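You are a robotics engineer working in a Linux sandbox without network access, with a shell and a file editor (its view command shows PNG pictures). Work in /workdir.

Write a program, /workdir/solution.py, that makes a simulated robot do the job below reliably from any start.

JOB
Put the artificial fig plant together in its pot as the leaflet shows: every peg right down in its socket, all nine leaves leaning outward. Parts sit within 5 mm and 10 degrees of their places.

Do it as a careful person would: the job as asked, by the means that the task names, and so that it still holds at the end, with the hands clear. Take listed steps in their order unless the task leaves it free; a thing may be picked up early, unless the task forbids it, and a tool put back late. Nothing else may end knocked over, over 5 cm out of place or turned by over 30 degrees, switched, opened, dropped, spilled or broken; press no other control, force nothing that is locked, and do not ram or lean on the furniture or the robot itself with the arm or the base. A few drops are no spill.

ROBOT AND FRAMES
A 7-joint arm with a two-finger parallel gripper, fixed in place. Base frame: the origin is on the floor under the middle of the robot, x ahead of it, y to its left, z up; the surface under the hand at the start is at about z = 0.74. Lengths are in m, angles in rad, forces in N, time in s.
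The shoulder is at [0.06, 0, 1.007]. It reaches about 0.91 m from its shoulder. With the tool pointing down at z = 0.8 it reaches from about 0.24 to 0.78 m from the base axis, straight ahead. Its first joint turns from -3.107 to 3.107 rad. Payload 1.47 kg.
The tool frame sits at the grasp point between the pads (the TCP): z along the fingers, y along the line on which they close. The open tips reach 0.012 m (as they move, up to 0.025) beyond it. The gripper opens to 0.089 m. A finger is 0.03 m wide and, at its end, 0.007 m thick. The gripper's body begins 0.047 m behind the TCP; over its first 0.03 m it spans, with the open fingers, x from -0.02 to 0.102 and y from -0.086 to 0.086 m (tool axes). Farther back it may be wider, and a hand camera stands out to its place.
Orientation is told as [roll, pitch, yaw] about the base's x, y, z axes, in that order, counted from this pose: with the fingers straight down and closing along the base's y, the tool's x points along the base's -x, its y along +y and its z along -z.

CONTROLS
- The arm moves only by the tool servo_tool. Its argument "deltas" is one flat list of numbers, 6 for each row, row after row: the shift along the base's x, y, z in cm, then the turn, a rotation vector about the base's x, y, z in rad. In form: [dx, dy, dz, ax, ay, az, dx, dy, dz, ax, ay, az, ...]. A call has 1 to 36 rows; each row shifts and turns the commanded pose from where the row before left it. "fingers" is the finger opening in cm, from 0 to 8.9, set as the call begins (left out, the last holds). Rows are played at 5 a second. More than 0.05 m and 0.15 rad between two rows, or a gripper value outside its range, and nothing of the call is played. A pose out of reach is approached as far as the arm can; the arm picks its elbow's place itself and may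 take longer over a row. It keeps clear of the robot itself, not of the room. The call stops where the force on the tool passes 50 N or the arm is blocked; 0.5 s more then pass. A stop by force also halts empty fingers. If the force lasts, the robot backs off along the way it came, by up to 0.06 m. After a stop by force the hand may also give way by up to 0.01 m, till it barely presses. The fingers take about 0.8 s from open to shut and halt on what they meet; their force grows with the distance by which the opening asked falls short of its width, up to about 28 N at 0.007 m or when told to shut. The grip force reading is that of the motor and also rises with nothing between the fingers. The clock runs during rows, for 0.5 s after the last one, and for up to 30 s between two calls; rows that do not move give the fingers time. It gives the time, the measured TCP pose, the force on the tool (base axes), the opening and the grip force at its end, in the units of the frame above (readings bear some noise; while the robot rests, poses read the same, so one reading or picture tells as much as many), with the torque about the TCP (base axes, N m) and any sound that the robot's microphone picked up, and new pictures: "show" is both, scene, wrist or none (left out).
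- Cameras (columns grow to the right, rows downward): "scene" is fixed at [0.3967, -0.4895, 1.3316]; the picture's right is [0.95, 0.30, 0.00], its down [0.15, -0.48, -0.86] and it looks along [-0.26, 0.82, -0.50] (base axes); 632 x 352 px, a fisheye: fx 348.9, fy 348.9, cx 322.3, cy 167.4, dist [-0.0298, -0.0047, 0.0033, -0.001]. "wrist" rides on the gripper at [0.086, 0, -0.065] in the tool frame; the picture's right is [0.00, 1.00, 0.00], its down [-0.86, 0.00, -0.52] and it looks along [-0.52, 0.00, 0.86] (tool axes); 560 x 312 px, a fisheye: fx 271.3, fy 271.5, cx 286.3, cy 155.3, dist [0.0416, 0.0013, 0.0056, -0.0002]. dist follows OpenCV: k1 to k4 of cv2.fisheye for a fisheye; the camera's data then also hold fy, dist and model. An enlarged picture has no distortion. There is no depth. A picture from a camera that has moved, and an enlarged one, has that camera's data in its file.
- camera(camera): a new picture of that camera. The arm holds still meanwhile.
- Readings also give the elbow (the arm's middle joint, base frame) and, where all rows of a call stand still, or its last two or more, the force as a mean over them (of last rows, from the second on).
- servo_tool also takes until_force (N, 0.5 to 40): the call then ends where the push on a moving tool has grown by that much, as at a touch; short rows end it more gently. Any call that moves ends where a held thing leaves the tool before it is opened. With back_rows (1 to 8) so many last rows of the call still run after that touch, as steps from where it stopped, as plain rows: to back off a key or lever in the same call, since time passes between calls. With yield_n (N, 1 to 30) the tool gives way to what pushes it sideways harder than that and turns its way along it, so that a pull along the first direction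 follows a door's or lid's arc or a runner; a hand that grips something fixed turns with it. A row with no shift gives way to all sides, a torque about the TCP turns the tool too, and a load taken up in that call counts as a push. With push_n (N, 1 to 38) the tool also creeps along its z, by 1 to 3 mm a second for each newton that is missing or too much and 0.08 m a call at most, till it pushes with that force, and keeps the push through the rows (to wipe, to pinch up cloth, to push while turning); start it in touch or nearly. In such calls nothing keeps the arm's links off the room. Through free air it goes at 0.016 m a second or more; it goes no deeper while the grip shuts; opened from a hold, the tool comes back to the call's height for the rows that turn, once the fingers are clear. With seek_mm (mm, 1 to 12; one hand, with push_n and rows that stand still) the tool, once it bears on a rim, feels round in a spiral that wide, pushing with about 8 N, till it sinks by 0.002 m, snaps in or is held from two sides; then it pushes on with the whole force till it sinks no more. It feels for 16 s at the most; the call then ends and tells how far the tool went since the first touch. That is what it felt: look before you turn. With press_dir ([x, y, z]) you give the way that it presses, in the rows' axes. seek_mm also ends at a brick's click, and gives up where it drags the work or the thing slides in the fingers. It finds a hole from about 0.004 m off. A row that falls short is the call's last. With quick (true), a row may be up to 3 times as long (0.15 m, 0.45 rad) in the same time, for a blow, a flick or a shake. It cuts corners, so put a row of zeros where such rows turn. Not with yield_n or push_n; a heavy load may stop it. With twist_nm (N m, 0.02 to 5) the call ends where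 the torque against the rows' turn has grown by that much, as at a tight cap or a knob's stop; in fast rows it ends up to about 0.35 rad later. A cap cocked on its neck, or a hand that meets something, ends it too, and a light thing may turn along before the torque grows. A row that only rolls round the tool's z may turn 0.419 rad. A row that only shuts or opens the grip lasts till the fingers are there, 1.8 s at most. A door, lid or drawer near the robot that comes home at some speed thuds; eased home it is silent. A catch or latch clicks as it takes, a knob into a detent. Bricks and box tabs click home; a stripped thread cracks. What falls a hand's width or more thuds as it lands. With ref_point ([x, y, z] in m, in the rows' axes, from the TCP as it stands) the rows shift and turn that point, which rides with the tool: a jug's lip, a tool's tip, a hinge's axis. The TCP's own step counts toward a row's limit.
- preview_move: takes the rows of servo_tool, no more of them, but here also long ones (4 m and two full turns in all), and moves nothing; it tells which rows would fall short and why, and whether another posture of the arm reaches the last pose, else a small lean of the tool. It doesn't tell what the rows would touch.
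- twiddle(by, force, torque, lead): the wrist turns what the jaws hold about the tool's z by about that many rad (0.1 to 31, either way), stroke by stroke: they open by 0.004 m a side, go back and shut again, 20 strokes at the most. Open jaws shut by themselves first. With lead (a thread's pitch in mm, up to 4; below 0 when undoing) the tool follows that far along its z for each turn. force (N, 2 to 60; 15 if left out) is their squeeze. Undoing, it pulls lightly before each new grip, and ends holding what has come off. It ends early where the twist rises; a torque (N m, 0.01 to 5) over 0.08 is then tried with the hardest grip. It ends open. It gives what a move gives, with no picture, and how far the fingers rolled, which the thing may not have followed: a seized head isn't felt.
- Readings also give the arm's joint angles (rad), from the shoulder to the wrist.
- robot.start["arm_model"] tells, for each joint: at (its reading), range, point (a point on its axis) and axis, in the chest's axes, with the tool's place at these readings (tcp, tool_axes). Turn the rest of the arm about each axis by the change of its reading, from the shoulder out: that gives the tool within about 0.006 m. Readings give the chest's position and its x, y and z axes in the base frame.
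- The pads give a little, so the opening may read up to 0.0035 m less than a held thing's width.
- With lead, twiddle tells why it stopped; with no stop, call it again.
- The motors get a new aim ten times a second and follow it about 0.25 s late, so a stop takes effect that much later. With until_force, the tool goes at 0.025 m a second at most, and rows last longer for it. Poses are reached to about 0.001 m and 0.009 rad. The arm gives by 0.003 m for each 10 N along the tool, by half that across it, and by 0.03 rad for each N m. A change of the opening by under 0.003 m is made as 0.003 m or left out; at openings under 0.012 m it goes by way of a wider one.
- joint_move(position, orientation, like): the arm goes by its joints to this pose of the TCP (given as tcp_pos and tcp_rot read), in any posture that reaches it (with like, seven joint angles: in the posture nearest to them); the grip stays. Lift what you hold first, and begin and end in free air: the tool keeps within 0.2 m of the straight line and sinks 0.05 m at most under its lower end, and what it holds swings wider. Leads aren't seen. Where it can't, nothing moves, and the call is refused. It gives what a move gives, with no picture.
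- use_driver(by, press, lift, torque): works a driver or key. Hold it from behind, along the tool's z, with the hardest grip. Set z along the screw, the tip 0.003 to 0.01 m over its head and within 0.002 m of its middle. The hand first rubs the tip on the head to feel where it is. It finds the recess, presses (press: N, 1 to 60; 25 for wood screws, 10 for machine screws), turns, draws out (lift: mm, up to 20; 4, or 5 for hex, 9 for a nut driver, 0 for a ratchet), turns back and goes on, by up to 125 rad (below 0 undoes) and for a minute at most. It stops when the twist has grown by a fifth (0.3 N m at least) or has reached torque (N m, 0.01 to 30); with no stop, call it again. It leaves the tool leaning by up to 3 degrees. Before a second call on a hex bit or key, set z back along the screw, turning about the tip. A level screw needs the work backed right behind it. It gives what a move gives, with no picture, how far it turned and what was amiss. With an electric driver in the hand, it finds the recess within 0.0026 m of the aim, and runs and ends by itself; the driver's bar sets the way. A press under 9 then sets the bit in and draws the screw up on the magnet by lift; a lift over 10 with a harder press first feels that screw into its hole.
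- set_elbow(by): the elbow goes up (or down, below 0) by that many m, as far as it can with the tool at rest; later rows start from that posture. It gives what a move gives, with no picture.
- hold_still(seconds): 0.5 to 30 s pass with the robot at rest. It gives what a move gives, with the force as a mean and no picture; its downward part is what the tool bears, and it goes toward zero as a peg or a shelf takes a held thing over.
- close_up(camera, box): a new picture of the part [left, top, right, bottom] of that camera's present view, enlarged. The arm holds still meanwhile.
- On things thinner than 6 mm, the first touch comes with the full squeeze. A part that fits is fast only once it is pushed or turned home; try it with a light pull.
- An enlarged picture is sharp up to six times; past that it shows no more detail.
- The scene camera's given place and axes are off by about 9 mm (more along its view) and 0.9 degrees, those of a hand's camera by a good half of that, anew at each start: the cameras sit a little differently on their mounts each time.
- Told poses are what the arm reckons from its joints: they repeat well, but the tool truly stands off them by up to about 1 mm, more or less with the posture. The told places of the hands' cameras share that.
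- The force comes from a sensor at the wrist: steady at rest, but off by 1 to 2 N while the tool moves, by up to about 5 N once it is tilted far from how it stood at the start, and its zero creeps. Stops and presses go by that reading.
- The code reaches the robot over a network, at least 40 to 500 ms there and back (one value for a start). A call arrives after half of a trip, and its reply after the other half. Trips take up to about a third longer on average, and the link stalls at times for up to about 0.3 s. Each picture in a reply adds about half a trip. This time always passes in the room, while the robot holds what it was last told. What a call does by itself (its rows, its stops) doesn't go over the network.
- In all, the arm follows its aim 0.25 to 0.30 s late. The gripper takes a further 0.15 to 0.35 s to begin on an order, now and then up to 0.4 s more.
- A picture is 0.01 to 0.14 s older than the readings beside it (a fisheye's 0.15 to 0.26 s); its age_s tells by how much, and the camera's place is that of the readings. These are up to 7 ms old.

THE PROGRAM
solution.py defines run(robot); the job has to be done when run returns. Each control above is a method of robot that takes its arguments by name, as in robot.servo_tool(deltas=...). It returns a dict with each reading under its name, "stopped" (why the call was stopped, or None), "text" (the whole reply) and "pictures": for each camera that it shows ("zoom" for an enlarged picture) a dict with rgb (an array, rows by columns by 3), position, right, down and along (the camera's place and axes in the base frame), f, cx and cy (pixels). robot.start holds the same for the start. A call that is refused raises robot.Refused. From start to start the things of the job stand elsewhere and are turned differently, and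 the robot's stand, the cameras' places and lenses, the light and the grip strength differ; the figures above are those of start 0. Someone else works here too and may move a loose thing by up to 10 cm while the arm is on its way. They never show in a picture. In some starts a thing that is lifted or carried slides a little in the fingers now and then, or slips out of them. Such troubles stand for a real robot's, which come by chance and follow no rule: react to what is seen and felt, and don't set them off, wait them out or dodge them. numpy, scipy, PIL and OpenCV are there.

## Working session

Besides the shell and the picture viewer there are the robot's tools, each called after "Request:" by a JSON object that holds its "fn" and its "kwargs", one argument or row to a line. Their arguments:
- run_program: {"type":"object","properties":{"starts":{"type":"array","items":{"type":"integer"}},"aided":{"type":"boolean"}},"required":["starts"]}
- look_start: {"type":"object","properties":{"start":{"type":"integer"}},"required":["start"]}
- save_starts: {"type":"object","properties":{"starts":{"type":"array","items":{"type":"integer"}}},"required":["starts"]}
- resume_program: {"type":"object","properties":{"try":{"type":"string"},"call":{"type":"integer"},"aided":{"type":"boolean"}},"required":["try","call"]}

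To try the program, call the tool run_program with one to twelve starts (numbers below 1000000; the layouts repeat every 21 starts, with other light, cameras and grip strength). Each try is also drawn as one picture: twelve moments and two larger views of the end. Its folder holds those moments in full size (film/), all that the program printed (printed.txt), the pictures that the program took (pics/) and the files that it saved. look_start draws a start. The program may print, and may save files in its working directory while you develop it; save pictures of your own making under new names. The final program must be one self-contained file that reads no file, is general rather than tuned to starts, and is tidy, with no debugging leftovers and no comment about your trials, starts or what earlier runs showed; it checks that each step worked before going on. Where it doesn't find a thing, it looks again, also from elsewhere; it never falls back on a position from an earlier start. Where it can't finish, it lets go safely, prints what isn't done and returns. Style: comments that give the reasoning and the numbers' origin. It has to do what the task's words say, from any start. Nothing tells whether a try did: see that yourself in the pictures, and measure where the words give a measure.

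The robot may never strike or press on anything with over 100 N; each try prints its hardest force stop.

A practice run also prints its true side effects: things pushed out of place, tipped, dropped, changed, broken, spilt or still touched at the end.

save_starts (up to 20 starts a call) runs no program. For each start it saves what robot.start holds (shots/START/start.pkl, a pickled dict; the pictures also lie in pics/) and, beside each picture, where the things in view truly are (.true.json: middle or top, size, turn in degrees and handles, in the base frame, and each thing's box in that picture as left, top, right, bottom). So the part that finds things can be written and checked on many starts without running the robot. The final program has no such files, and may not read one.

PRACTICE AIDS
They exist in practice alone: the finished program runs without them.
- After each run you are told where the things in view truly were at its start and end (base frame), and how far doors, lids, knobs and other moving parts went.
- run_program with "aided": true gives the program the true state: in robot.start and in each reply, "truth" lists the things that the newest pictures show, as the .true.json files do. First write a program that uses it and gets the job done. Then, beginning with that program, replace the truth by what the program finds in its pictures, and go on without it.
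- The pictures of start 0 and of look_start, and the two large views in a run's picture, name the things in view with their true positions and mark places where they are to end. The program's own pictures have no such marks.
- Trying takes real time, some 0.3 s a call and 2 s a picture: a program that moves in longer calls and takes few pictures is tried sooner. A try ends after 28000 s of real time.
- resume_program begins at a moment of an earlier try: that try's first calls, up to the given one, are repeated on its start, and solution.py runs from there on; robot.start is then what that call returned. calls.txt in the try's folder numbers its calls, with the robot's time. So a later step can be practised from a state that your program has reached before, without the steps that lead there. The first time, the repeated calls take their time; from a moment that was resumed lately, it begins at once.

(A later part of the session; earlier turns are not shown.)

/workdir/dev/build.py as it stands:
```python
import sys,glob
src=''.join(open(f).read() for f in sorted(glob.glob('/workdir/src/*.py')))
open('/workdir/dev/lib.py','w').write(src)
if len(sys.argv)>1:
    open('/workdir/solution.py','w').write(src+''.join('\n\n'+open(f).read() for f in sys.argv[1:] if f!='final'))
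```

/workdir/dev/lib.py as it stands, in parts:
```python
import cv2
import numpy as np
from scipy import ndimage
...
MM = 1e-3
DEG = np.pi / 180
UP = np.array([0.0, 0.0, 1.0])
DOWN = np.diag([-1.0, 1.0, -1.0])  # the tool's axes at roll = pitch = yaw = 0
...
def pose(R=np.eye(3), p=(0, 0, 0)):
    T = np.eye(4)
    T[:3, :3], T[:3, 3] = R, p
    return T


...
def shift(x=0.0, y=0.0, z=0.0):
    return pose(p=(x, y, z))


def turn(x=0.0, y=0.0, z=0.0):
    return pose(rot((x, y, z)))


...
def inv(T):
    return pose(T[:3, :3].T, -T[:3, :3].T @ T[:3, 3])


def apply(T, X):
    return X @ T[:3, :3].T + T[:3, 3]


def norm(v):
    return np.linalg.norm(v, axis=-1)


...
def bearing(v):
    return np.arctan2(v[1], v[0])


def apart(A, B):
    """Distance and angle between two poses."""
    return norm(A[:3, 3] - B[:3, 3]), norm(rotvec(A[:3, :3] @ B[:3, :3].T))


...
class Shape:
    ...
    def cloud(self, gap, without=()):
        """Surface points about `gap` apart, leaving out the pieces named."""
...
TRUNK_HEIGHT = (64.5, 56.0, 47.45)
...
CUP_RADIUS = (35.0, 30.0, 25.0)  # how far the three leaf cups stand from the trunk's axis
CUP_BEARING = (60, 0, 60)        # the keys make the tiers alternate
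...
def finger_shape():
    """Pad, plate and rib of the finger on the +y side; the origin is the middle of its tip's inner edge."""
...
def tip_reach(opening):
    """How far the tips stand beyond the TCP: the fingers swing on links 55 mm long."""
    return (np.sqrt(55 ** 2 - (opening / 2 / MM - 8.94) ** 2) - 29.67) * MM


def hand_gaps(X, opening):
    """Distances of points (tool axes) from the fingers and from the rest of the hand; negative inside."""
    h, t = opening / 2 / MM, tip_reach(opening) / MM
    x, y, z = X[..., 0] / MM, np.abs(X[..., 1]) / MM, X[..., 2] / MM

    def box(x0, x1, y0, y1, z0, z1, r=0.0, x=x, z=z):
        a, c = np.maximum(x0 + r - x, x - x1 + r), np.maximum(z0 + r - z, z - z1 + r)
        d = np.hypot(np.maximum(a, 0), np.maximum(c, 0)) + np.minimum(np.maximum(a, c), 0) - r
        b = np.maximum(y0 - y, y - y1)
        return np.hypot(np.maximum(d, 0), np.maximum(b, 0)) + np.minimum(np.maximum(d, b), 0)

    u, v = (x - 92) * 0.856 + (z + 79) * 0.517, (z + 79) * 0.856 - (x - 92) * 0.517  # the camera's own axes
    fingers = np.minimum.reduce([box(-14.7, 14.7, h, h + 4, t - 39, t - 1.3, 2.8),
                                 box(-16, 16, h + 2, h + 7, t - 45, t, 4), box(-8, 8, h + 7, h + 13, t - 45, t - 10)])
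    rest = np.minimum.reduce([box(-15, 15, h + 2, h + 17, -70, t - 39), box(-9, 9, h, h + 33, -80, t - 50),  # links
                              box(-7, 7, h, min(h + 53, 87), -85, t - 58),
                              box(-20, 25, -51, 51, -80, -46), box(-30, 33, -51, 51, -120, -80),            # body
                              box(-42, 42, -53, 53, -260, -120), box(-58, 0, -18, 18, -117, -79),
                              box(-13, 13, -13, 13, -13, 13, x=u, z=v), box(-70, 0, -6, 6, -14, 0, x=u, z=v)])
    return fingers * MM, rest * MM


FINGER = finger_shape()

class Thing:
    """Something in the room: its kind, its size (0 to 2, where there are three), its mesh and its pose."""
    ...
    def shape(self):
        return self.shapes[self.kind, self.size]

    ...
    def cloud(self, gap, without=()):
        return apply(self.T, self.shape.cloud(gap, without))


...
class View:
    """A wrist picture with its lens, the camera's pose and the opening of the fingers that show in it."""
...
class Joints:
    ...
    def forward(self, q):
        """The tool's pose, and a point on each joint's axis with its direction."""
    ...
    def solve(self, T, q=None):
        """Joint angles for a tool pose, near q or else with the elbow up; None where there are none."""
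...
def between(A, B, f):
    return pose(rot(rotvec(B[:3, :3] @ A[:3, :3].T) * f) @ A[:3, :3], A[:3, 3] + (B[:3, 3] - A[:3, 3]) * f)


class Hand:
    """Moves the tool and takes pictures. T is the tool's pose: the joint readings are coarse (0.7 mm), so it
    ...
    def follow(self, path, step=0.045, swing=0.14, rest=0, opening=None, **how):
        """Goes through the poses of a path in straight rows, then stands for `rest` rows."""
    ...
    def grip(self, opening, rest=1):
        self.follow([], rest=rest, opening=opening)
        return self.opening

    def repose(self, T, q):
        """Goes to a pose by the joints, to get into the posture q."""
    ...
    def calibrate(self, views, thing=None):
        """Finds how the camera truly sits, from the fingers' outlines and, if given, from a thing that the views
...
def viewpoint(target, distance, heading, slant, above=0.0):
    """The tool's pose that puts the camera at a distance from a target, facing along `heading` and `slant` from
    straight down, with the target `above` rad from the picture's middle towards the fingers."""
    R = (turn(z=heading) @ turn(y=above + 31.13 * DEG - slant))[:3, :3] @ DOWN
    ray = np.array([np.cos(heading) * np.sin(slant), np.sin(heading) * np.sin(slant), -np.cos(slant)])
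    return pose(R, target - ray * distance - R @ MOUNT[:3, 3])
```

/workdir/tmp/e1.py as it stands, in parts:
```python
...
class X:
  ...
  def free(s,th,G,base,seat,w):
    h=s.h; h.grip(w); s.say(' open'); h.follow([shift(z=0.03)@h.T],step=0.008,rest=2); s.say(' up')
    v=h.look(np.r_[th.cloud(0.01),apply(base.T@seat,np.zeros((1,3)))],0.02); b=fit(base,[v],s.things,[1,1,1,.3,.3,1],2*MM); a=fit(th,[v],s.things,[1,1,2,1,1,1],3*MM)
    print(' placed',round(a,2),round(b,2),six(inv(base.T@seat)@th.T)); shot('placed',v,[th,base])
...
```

View /workdir/tmp/a.png

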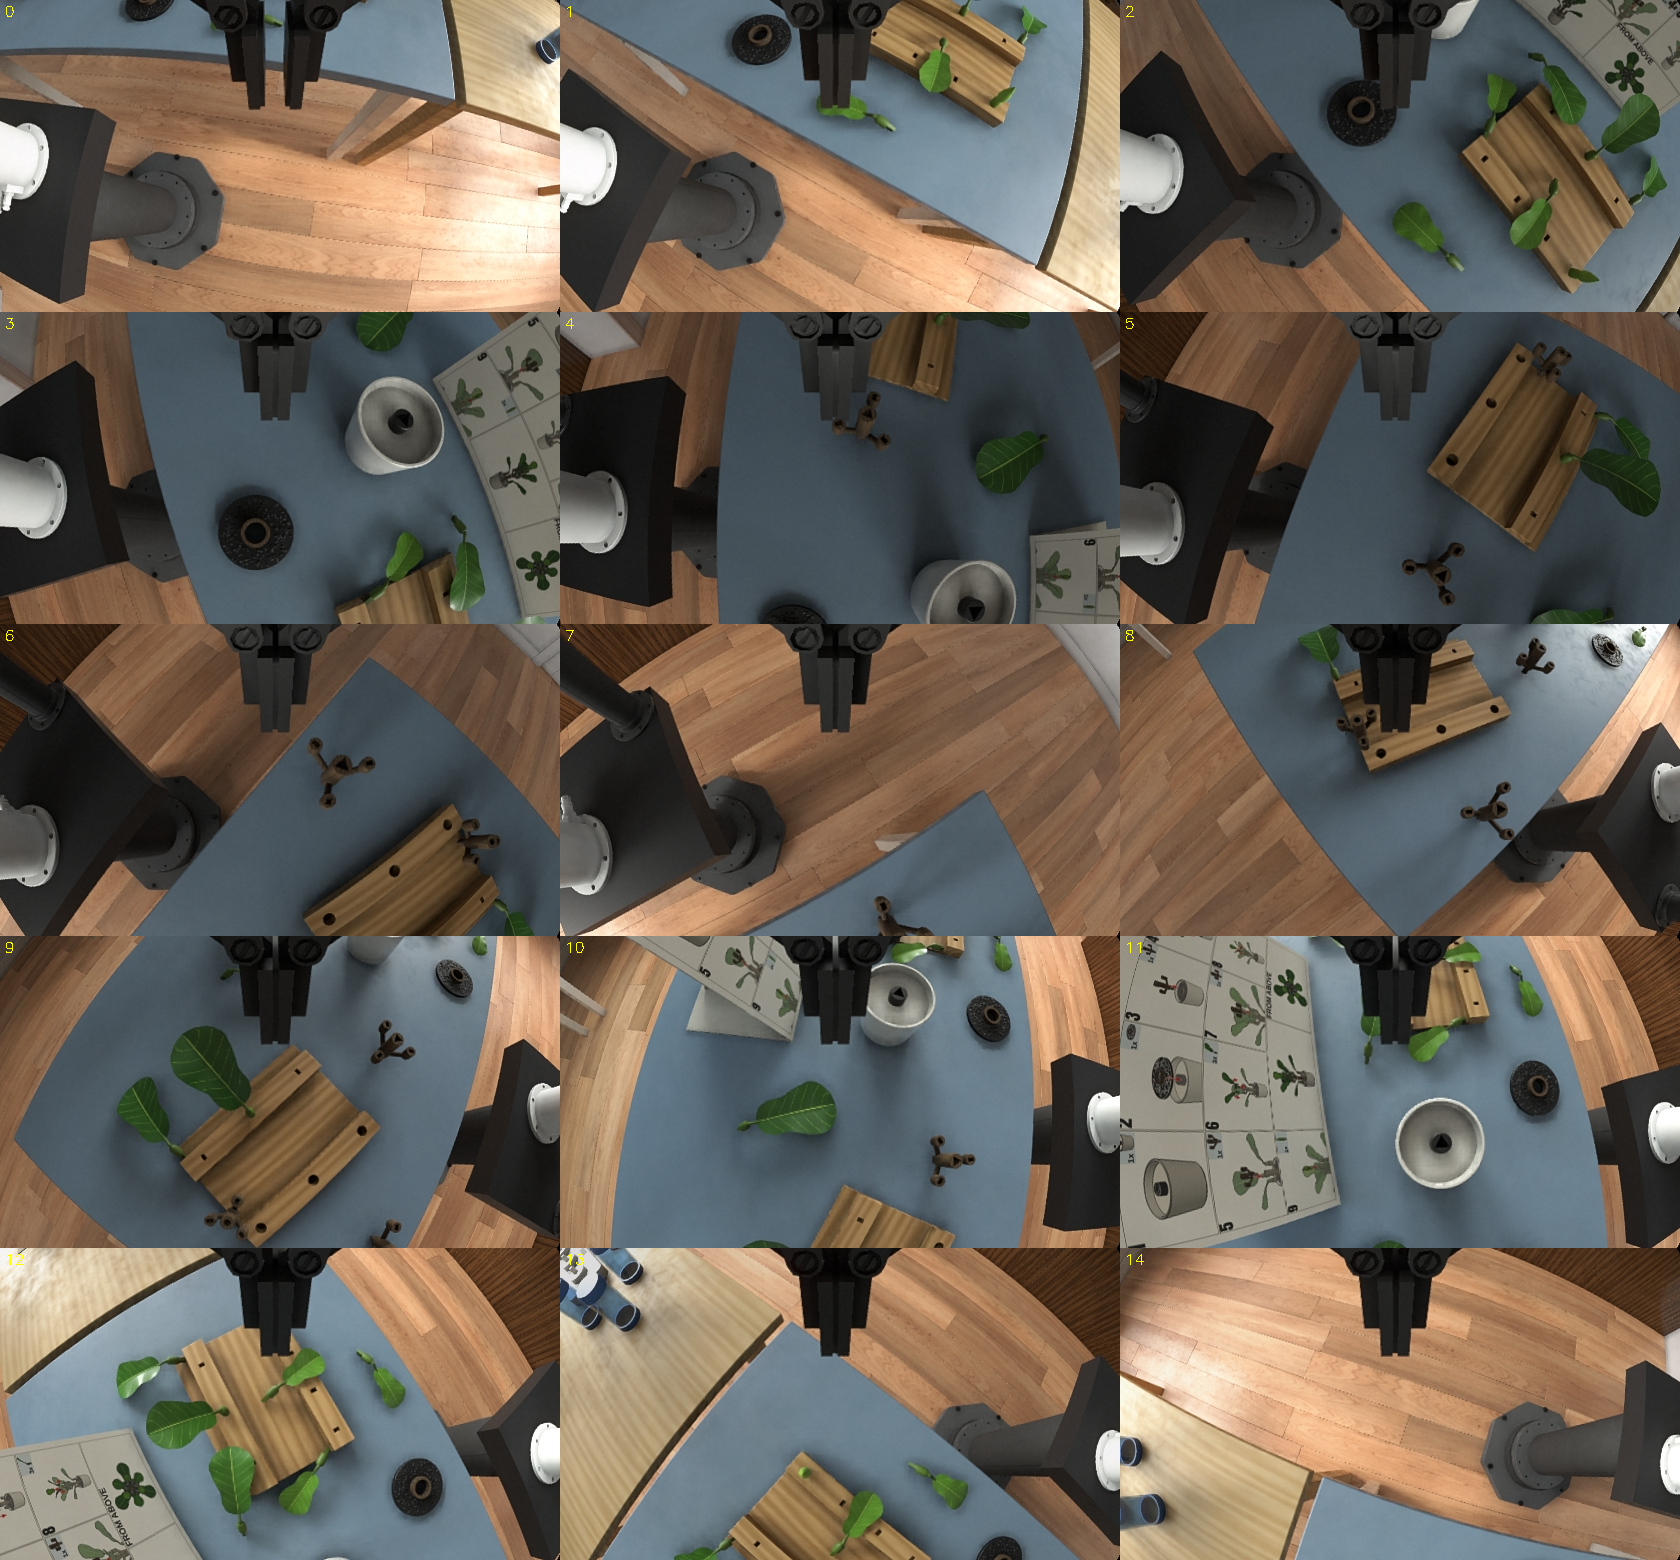

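```bash
cd /workdir && python - <<'E'
s=open('src/a_geom.py').read()
a=s.index('def hand_gaps'); b=s.index('FINGER = finger_shape()')
s=s[:a]+'''@functools.lru_cache(maxsize=64)
def hand_boxes(opening):
    """The hand's +y half as boxes: middles, half sizes, the rounding of the edges along y, and a margin."""
    h, t = opening / 2 / MM, tip_reach(opening) / MM
    boxes = np.array([(-14.7, 14.7, h, h + 4, t - 39, t - 1.3, 2.8, 0),                              # pad
                      (-16, 16, h + 2, h + 7, t - 45, t, 4, 0), (-8, 8, h + 7, h + 13, t - 45, t - 10, 0, 0),
                      (-15, 15, h + 2, h + 17, -70, t - 39, 0, 3), (-9, 9, h, h + 33, -80, t - 50, 0, 3),  # links
                      (-7, 7, h, min(h + 53, 87), -85, t - 58, 0, 3),
                      (-20, 25, -51, 51, -80, -46, 0, 5), (-30, 33, -51, 51, -120, -80, 0, 6),       # body
                      (-45, 45, -53, 53, -260, -120, 0, 8), (-58, 0, -18, 18, -117, -79, 0, 6),
                      (74, 110, -13, 13, -97, -61, 12, 6),                                           # camera
                      (30, 65, -6, 6, -130, -96, 0, 6), (60, 95, -6, 6, -112, -78, 0, 6)]) * MM
    low, high = boxes[:, 0:6:2], boxes[:, 1:6:2]
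    return (low + high) / 2, (high - low) / 2 - boxes[:, 6:7] * (1, 0, 1), boxes[:, 6], boxes[:, 7]


def hand_gap(X, opening, most=0.03, skip=0):
    """How far the nearest of some points (tool axes) is from the hand and its margins, up to `most`."""
    X = np.c_[X[:, 0], np.abs(X[:, 1]), X[:, 2]]
    X = X[(X[:, 1] < 0.095 + most) & (np.abs(X[:, 0] - 0.026) < 0.09 + most) & (X[:, 2] < 0.026 + most)]
    for middle, half, rounding, margin in list(zip(*hand_boxes(opening)))[skip:]:
        d = np.abs(X - middle) - half
        x, y, z = d[(d < most + rounding + margin).all(1)].T
        if len(x):
            d = np.hypot(np.maximum(x, 0), np.maximum(z, 0)) + np.minimum(np.maximum(x, z), 0) - rounding
            d = np.hypot(np.maximum(d, 0), np.maximum(y, 0)) + np.minimum(np.maximum(d, y), 0)
            most = min(most, d.min() - margin)
    return most


def hand_bottom(T, opening):
    """The height of the lowest point of the hand and its margins, for one pose of the tool or many."""
    middle, half, rounding, margin = hand_boxes(opening)
    x, y, z = (T[..., 2, k, None] for k in range(3))
    low = middle[:, 0] * x + middle[:, 2] * z - half[:, 0] * abs(x) - half[:, 2] * abs(z) \\
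        - (middle[:, 1] + half[:, 1]) * abs(y) - rounding * np.hypot(x, z) - margin
    return T[..., 2, 3] + low.min(-1)


'''+s[b:]
s=s.replace('import cv2\n','import functools\n\nimport cv2\n',1)
open('src/a_geom.py','w').write(s)
E
python dev/build.py
cat > tmp/s2.py <<'E'
import sys,time; sys.path.insert(0,'dev')
exec(open('dev/lib.py').read())
def grasp(zc,psi,beta,u,d,w):
    return shift(z=zc*MM)@turn(z=psi*DEG)@turn(y=-beta*DEG)@pose(DOWN)@shift(-u*MM,0,d*MM-tip_reach(w*MM))
def overlap(G,w,z0,z1):
    z=np.arange(z0,z1,0.25)+0.125; X=apply(inv(G),z[:,None]*UP*MM)/MM; t=tip_reach(w*MM)/MM
    a=np.abs(X[:,0])-11.9; c=X[:,2]-(t-4.15)
    return 0.25*(np.hypot(np.maximum(a,0),np.maximum(c,0))<2.8).sum()
for k in range(3):
    L=Thing('leaf',k,np.eye(4)); own=L.shape.cloud(0.8*MM,(0,)); own=own[own[:,2]<0.06]
    S=turn(z=CUP_BEARING[k]*DEG)@shift(CUP_RADIUS[k]*MM,0,(TRUNK_HEIGHT[k]-16)*MM)
    tr=Thing('trunk',k,inv(S)).cloud(0.8*MM); tr=tr[(tr[:,2]>-0.012)&(norm(tr)<0.05)]
    tilt=(41,52,61)[k]; R=turn(y=tilt*DEG); T=shift(z=-apply(R,L.shape.corners)[:,2].min())@R
    print('size',k,'collar mid height',apply(T,UP*0.007)[2]/MM,len(own),len(tr))
    t0=time.time(); n=0
    for ov in (5,7,9):
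      row=[]
      for beta in (10,15,20,25,30,35,40,50):
        best=(-9,0,0,0,0,0)
        for u in np.arange(-11,5,1.):
          for d in np.arange(1,9,0.5):
            G=grasp(9,0,beta,u,d,12.3)
            if not ov<=overlap(G,12.3,0,13.95)<ov+0.8: continue
            n+=1
            a=hand_gap(apply(inv(G),tr),0.0123,0.004)/MM; b=hand_gap(apply(inv(G),own),0.0123,0.004)/MM; c=hand_bottom(T@G,0.0123)/MM
            best=max(best,(min(a,b,c),u,d,a,b,c))
        row.append('b%d %4.1f u%d d%.1f (%.1f %.1f %.1f)'%(beta,*best))
      print(ov,' | '.join(row))
    print((time.time()-t0)/n)
E
python tmp/s2.py; grep -l short runs/010*/printed.txt; cat runs/010_start24/printed.txt | cut -c1-600 | head -30
```

```text
size 0 collar mid height 18.496316893850228 5949 7708
5 b10  3.6 u-6 d2.0 (3.8 3.6 14.6) | b15  3.6 u-5 d2.0 (3.7 3.6 14.7) | b20  3.6 u-4 d1.5 (3.6 3.6 15.5) | b25  3.6 u-2 d2.0 (4.0 3.6 15.2) | b30  3.6 u-1 d2.0 (3.6 3.6 15.9) | b35  3.0 u0 d2.0 (3.0 3.6 16.7) | b40  2.6 u2 d1.5 (3.1 2.6 18.3) | b50  1.2 u4 d1.5 (1.2 1.8 17.2)
7 b10  3.6 u-6 d4.0 (3.8 3.6 12.9) | b15  3.6 u-5 d4.0 (3.7 3.6 12.9) | b20  3.6 u-4 d4.0 (3.6 3.6 13.1) | b25  3.6 u-2 d3.5 (3.9 3.6 13.7) | b30  3.6 u-1 d3.0 (3.6 3.6 14.9) | b35  3.0 u0 d3.0 (3.0 3.6 15.7) | b40  2.5 u2 d3.0 (2.5 2.6 16.8) | b50  1.2 u4 d3.0 (1.2 1.8 15.7)
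9 b10  3.4 u-6 d5.5 (3.4 3.6 11.6) | b15  3.1 u-5 d5.5 (3.1 3.6 11.6) | b20  3.2 u-3 d5.0 (3.2 3.5 11.8) | b25  2.7 u-1 d5.0 (2.7 2.8 12.0) | b30  2.1 u0 d5.0 (2.1 2.8 12.7) | b35  1.5 u2 d5.0 (1.5 1.8 13.5) | b40  1.3 u3 d4.5 (1.3 1.7 15.2) | b50  0.7 u4 d4.0 (0.7 1.8 14.8)
0.004155928925955762
size 1 collar mid height 15.847018570452082 4351 8368
5 b10  1.2 u-5 d2.0 (1.2 2.2 9.9) | b15  1.7 u-3 d2.0 (2.1 1.7 9.3) | b20  2.0 u-2 d2.0 (2.0 2.1 9.5) | b25  1.8 u-1 d2.0 (1.8 2.4 9.9) | b30  1.5 u1 d2.0 (2.3 1.5 10.1) | b35  1.5 u2 d2.0 (1.9 1.5 10.9) | b40  1.4 u3 d2.0 (1.4 1.4 11.9) | b50 -0.7 u4 d1.5 (-0.7 1.6 15.0)
7 b10  1.2 u-5 d4.0 (1.2 2.2 8.4) | b15  1.7 u-3 d4.0 (2.1 1.7 7.7) | b20  2.0 u-2 d4.0 (2.0 2.1 7.8) | b25  1.8 u-1 d3.5 (1.8 2.4 8.5) | b30  1.5 u1 d3.5 (2.3 1.5 8.7) | b35  1.5 u2 d3.5 (1.9 1.5 9.5) | b40  1.4 u3 d3.0 (1.4 1.4 10.9) | b50 -0.7 u4 d3.0 (-0.7 1.6 13.5)
9 b10  1.2 u-5 d6.0 (1.2 2.2 6.9) | b15  1.7 u-3 d6.0 (2.1 1.7 6.1) | b20  2.0 u-2 d5.5 (2.0 2.1 6.5) | b25  1.8 u-1 d5.5 (1.8 2.4 6.7) | b30  1.5 u1 d5.5 (1.7 1.5 6.8) | b35  1.5 u2 d5.0 (1.5 1.5 8.0) | b40  1.3 u3 d4.5 (1.3 1.4 9.5) | b50 -0.7 u4 d4.0 (-0.7 1.6 12.5)
0.003982883406308289
size 2 collar mid height 13.475860813227202 3519 9513
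5 b10 -0.2 u-3 d2.0 (-0.2 0.0 4.7) | b15 -0.1 u-2 d2.0 (-0.1 0.6 4.6) | b20  0.1 u0 d1.5 (0.4 0.1 4.5) | b25  0.3 u1 d2.0 (0.3 0.4 4.4) | b30  0.3 u2 d2.0 (0.3 0.6 4.9) | b35 -0.0 u3 d2.0 (-0.0 0.7 5.7) | b40 -0.2 u4 d2.0 (-0.2 0.6 6.6) | b50 -1.7 u4 d1.5 (-1.7 1.7 9.8)
7 b10 -0.2 u-3 d4.0 (-0.2 0.0 3.5) | b15 -0.1 u-2 d4.0 (-0.1 0.6 3.3) | b20  0.1 u0 d4.0 (0.4 0.1 2.6) | b25  0.3 u1 d3.5 (0.3 0.4 3.2) | b30  0.3 u2 d3.5 (0.3 0.6 3.7) | b35 -0.0 u3 d3.5 (-0.0 0.7 4.3) | b40 -0.2 u4 d3.5 (-0.2 0.6 5.2) | b50 -1.7 u4 d3.0 (-1.7 1.7 8.4)
9 b10 -0.2 u-3 d6.0 (-0.2 0.0 2.2) | b15 -0.1 u-2 d6.0 (-0.1 0.6 1.9) | b20  0.1 u0 d5.5 (0.4 0.1 1.4) | b25  0.3 u1 d5.5 (0.3 0.4 1.6) | b30  0.3 u2 d5.5 (0.3 0.6 1.9) | b35 -0.0 u3 d5.0 (-0.0 0.7 3.0) | b40 -0.2 u4 d5.0 (-0.2 0.6 3.8) | b50 -1.7 u4 d4.0 (-1.7 1.7 7.4)
0.004177331232367129
runs/010_start24/printed.txt
runs/010_start26/printed.txt
short time: 18.5
tcp_pos: [-0.0546, 0.4143, 0.9805]
tcp_rot: [0.002, 0.339, 3.128]
wrist_force: [0.1, 0.0, 0.6]
moment: [0.0, 0.04, 0.0]
width: 0.0
grip_force: 18.1
joint angles: [1.997, -0.035, 0.002, 2.044, -0.316, 1.297, 2.124]
elbow: [0.042, 0.0381, 1.302]
out of reach, approached as far as the arm can: row 3 (row 3: the arm would meet the robot's body; short by 0.024 m and 0.052 rad)
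joints allow a turn about the tool's z of: [0.873, -5.061]
chest position: [0.0001, -0.0001, 1.0069]
chest axes: [[1.0, 0.0001, 0.0], [-0.0001, 1.0, 0.0], [0.0, 0.0, 1.0]]
short time: 20.2
tcp_pos: [-0.0731, 0.4076, 0.9804]
tcp_rot: [0.002, 0.333, -3.107]
wrist_force: [-0.1, 0.0, -0.1]
moment: [0.0, 0.0, 0.01]
width: 0.0
grip_force: 17.7
joint angles: [2.803, -0.056, -0.745, 2.049, -0.349, 1.304, 2.149]
elbow: [0.051, 0.0409, 1.302]
out of reach, approached as far as the arm can: row 1 (row 1: the arm would meet the robot's body; short by 0.021 m and 0.052 rad)
joints allow a turn about the tool's z of: [0.698, -5.236]
chest position: [0.0001, -0.0001, 1.0069]
chest axes: [[1.0, 0.0, 0.0], [0.0, 1.0, 0.0], [0.0, 0.0, 1.0]]
Traceback (most recent call last):
```

```bash
cd /workdir && cat > src/d_room.py <<'E'


# ---------------------------------------------------------------- keeping clear

class Room:
    """Points on the things that the hand must keep off: 7 mm apart, and 1 mm apart close round `focus`."""

    def __init__(self, things, table, focus=None):
        self.table = table
        self.far = np.concatenate([t.cloud(7 * MM) for t in things] + [np.zeros((1, 3))])
        self.tree = cKDTree(self.far)
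        self.near = self.far[:0]
        if focus is not None:
            close = [t.cloud(MM) for t in things if norm(t.cloud(7 * MM) - focus).min() < 0.04]
            self.near = np.concatenate([self.near] + [X[norm(X - focus) < 0.04] for X in close])
            distance = norm(self.far - focus)
            self.far = self.far[(distance > 0.038) & (distance < 0.45)]

    def gap(self, T, opening, most):
        """The hand's clearance, up to `most`. Between the sparse points a corner may reach 3 mm deeper."""
        most = min(most, hand_bottom(T, opening) - self.table)
        most = hand_gap(apply(inv(T), self.far), opening, most + 3 * MM) - 3 * MM
        return hand_gap(apply(inv(T), self.near), opening, most)

    def distance(self, X):
        """How far some points stay from the things, up to 0.1 m."""
        return min(self.tree.query(X, distance_upper_bound=0.1)[0].min(), 0.1)


class Router:
    """Finds ways through free air for the hand, with its opening and its load (points in the tool's axes)."""

    def __init__(self, joints, room, opening, load=None):
        self.joints, self.room, self.opening, self.load = joints, room, opening, load

    def clear(self, T, q, margin):
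        if self.load is not None:
            X = apply(T, self.load)
            if X[:, 2].min() < self.room.table + margin or self.room.distance(X) < margin + 4 * MM:
                return False
        links = self.joints.links(q)
        return (self.room.gap(T, self.opening, margin + MM) >= margin and self.room.distance(links) > 0.075
                and links[:, 2].min() > self.room.table + 0.08)

    def straight(self, A, q, B, margin):
        """The joint angles at the end of a straight move, or None if it is not free."""
        if self.joints.solve(B, q) is None:
            return None
        distance, angle = apart(A, B)
        for f in np.linspace(0, 1, int(max(distance / 0.02, angle / 0.1)) + 2)[1:]:
            T = between(A, B, f)
            q = self.joints.solve(T, q)
            if q is None or not self.clear(T, q, margin):
                return None
        return q

    def rise(self, T, q, height):
        """A way up to a height: straight if possible, else slanting, at first towards the robot, as the arm
        reaches less far up there."""
        up = height - T[2, 3]
        if up <= 0:
            return T, q
        back = bearing(T[:3, 3]) + np.pi
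        for aside, way in [(0, 0), (0.06, 0), (0.12, 0), (0.2, 0)] + [(0.12, a) for a in (1, -1, 2, -2, 3)]:
            B = shift(aside * np.cos(back + way), aside * np.sin(back + way), up) @ T
            end = self.straight(T, q, B, -MM)
            if end is not None:
                return B, end
        return None

    def across(self, qa, qb, margin):
        """Tool poses while the joints turn evenly, which keeps them all within their ranges."""
        steps = int(np.abs(qb - qa).max() / 0.04) + 2
        path = []
        for q in np.linspace(qa, qb, steps)[1:]:
            path.append(self.joints.forward(q)[0])
            if not self.clear(path[-1], q, margin):
                return None
        return path

    def route(self, A, qa, B):
        """A path from A to B: straight if they are close, else up, across and down, as low as is safe."""
        qb = self.joints.solve(B)
        if qb is None:
            return None
        distance, angle = apart(A, B)
        if distance < 0.2 and np.abs(qb - qa)[6] < 1.2 and self.straight(A, qa, B, 8 * MM) is not None:
            return [B]
        for height in self.room.table + np.array([0, 0.15, 0.22, 0.29, 0.35, 0.41, 0.47]):
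            up = self.rise(A, qa, height)
            down = up and self.rise(B, qb, height)
            path = down and self.across(up[1], down[1], 25 * MM)
            if path:
                return [up[0]] * 2 + pruned([up[0]] + path[:-1] + [down[0]]) + [down[0], B]  # it pauses at the corners
        return None


def pruned(path):
    """As few of a dense path's poses as leave each step within one row of the servo; the first is left out."""
    kept = [path[0]]
    for T, following in zip(path[1:], path[2:]):
        distance, angle = apart(kept[-1], following)
        if distance > 0.045 or angle > 0.14:
            kept.append(T)
    return kept[1:] + [path[-1]]
E
python dev/build.py; python - <<'E'
import pickle,sys,numpy as np,cv2
exec(open('dev/lib.py').read())
for s in range(20):
    st=pickle.load(open(f'shots/{s}/start.pkl','rb')); v=View(st['pictures']['wrist'],0.089,np.eye(4))
    im=v.rgb.reshape(-1,3).astype(float)+2; m=(im[:,2]>im[:,0]*1.1)&(im.sum(1)>90)
    g=im[:,1]>1.2*np.maximum(im[:,0],im[:,2])
    print(s,np.round(st['tcp_pos'],2),round(np.degrees(bearing(st['tcp_pos']))),m.mean().round(2),np.median(im[m],0),np.log(np.median(im[m,2]/im[m,0])).round(2),np.log(np.median(im[m,1]/np.sqrt(im[m,0]*im[m,2]))).round(2),np.median(im[g],0),st['pictures']['scene']['position'])
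E
```

```text
0 [0.39 0.04 1.06] 6 0.49 [103. 121. 139.] 0.29 0.01 [59. 88. 50.] [ 0.3967 -0.4895  1.3316]
1 [0.39 0.16 1.12] 23 0.31 [109. 122. 127.] 0.14 0.03 [65. 92. 48.] [ 0.2252 -0.6398  1.3329]
2 [ 0.38 -0.27  1.1 ] -35 0.34 [117. 130. 140.] 0.17 0.01 [ 83. 112.  52.] [0.2216 0.4878 1.4939]
3 [0.34 0.41 1.04] 51 0.4 [112. 134. 145.] 0.24 0.04 [ 70. 104.  54.] [0.3967 0.6411 1.4889]
4 [ 0.44 -0.3   1.03] -35 0.42 [112. 136. 151.] 0.27 0.04 [ 68. 101.  48.] [0.2222 0.494  1.4875]
5 [0.39 0.36 1.06] 42 0.32 [118. 129. 138.] 0.15 0.01 [70. 94. 50.] [0.0545 0.5058 1.4881]
6 [ 0.47 -0.04  1.01] -5 0.46 [108. 124. 135.] 0.22 0.02 [67. 97. 50.] [ 0.3945 -0.6433  1.3282]
7 [ 0.45 -0.28  1.04] -32 0.37 [111. 129. 136.] 0.19 0.05 [ 79. 114.  49.] [0.396  0.4889 1.3331]
8 [0.38 0.01 1.06] 1 0.36 [ 98. 106. 111.] 0.13 0.01 [60. 83. 40.] [ 0.4056 -0.6412  1.3312]
9 [0.39 0.36 1.07] 43 0.37 [139. 165. 182.] 0.26 0.04 [ 78. 114.  67.] [ 0.4012 -0.6472  1.485 ]
10 [ 0.4  -0.11  1.07] -15 0.5 [114. 145. 167.] 0.37 0.05 [ 72. 110.  64.] [0.3964 0.4967 1.4856]
11 [0.46 0.08 1.02] 10 0.36 [106. 121. 123.] 0.14 0.06 [63. 90. 45.] [ 0.0476 -0.6402  1.4896]
12 [0.41 0.11 1.07] 16 0.52 [119. 144. 166.] 0.33 0.02 [ 76. 114.  65.] [0.2247 0.6382 1.3362]
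13 [0.27 0.39 1.02] 56 0.42 [114. 129. 142.] 0.22 0.01 [69. 94. 58.] [0.3989 0.6466 1.4857]
14 [0.39 0.22 1.06] 29 0.52 [116. 136. 153.] 0.27 0.02 [ 79. 109.  63.] [ 0.3986 -0.638   1.4937]
15 [ 0.39 -0.03  1.07] -4 0.24 [ 92. 100. 105.] 0.13 0.02 [ 83. 111.  48.] [0.2245 0.6474 1.4869]
16 [ 0.37 -0.06  1.08] -9 0.5 [106. 125. 142.] 0.28 0.02 [69. 99. 54.] [ 0.3956 -0.6436  1.3284]
17 [ 0.37 -0.31  1.03] -39 0.49 [119. 143. 151.] 0.22 0.06 [ 93. 131.  61.] [0.0491 0.4892 1.4907]
18 [0.43 0.05 1.11] 7 0.23 [103. 113. 120.] 0.14 0.02 [67. 99. 43.] [0.216  0.643  1.4892]
19 [0.42 0.19 1.07] 24 0.44 [115. 137. 153.] 0.27 0.03 [63. 94. 53.] [ 0.4033 -0.6407  1.49  ]
```

```bash
cd /workdir && cat > tmp/e3.py <<'E'
def run(robot):
    h=Hand(robot); h.calibrate([View(robot.start['pictures']['wrist'],robot.start['width'],np.eye(4))])
    out=[]; truth={}; start=bearing(h.T[:3,3]); a=start
    def at(a,r,z,side): return viewpoint(np.array([0.06+r*np.cos(a),r*np.sin(a),z]),0,a+side*np.pi/2,12*DEG)
    T=at(a,0.38,1.09,1); h.grip(0); print('repose',h.repose(T,h.joints.solve(T)))
    R=Router(h.joints,Room([],0.74),0.0)
    for leg,(r,z,side,way) in enumerate(((0.38,1.09,1,-1),(0.57,1.13,-1,1),(0.38,1.09,1,-1))):
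        seen=leg==0
        while abs(a-start)<2.4:
            T=at(a,r,z,side); p=R.route(h.T,h.q,T)
            if p is None: print('no route',np.degrees(a),r)
            elif not h.follow(p,rest=2): print('short',h.reply['text'])
            rep=robot.camera(camera='wrist'); P=rep['pictures']['wrist']; out.append(P)
            for t in rep.get('truth') or []: truth[t['name'],tuple(t['centre'])]=t
            c=P['rgb'].astype(float); share=((c[...,2]>1.08*c[...,0])&(c[...,1]<1.05*c[...,2])).mean(); print(leg,round(np.degrees(a)),round(share,2),rep['time'])
            if leg==2 and a<start+0.45 or leg<2 and seen and share<0.25: break
            seen|=share>0.3; a+=way*17*DEG
    pickle.dump(dict(pics=out,truth=list(truth.values()),error=h.error,start={k:v for k,v in robot.start.items()}),open('survey.pkl','wb'))
    r=robot.preview_move(deltas=[0,0,-10,0,0,0, 60,0,0,0,0,0]); print({k:v for k,v in r.items() if k not in('truth','pictures')})
E
python dev/build.py dev/aid.py tmp/e3.py
```

```text
(no output)
```

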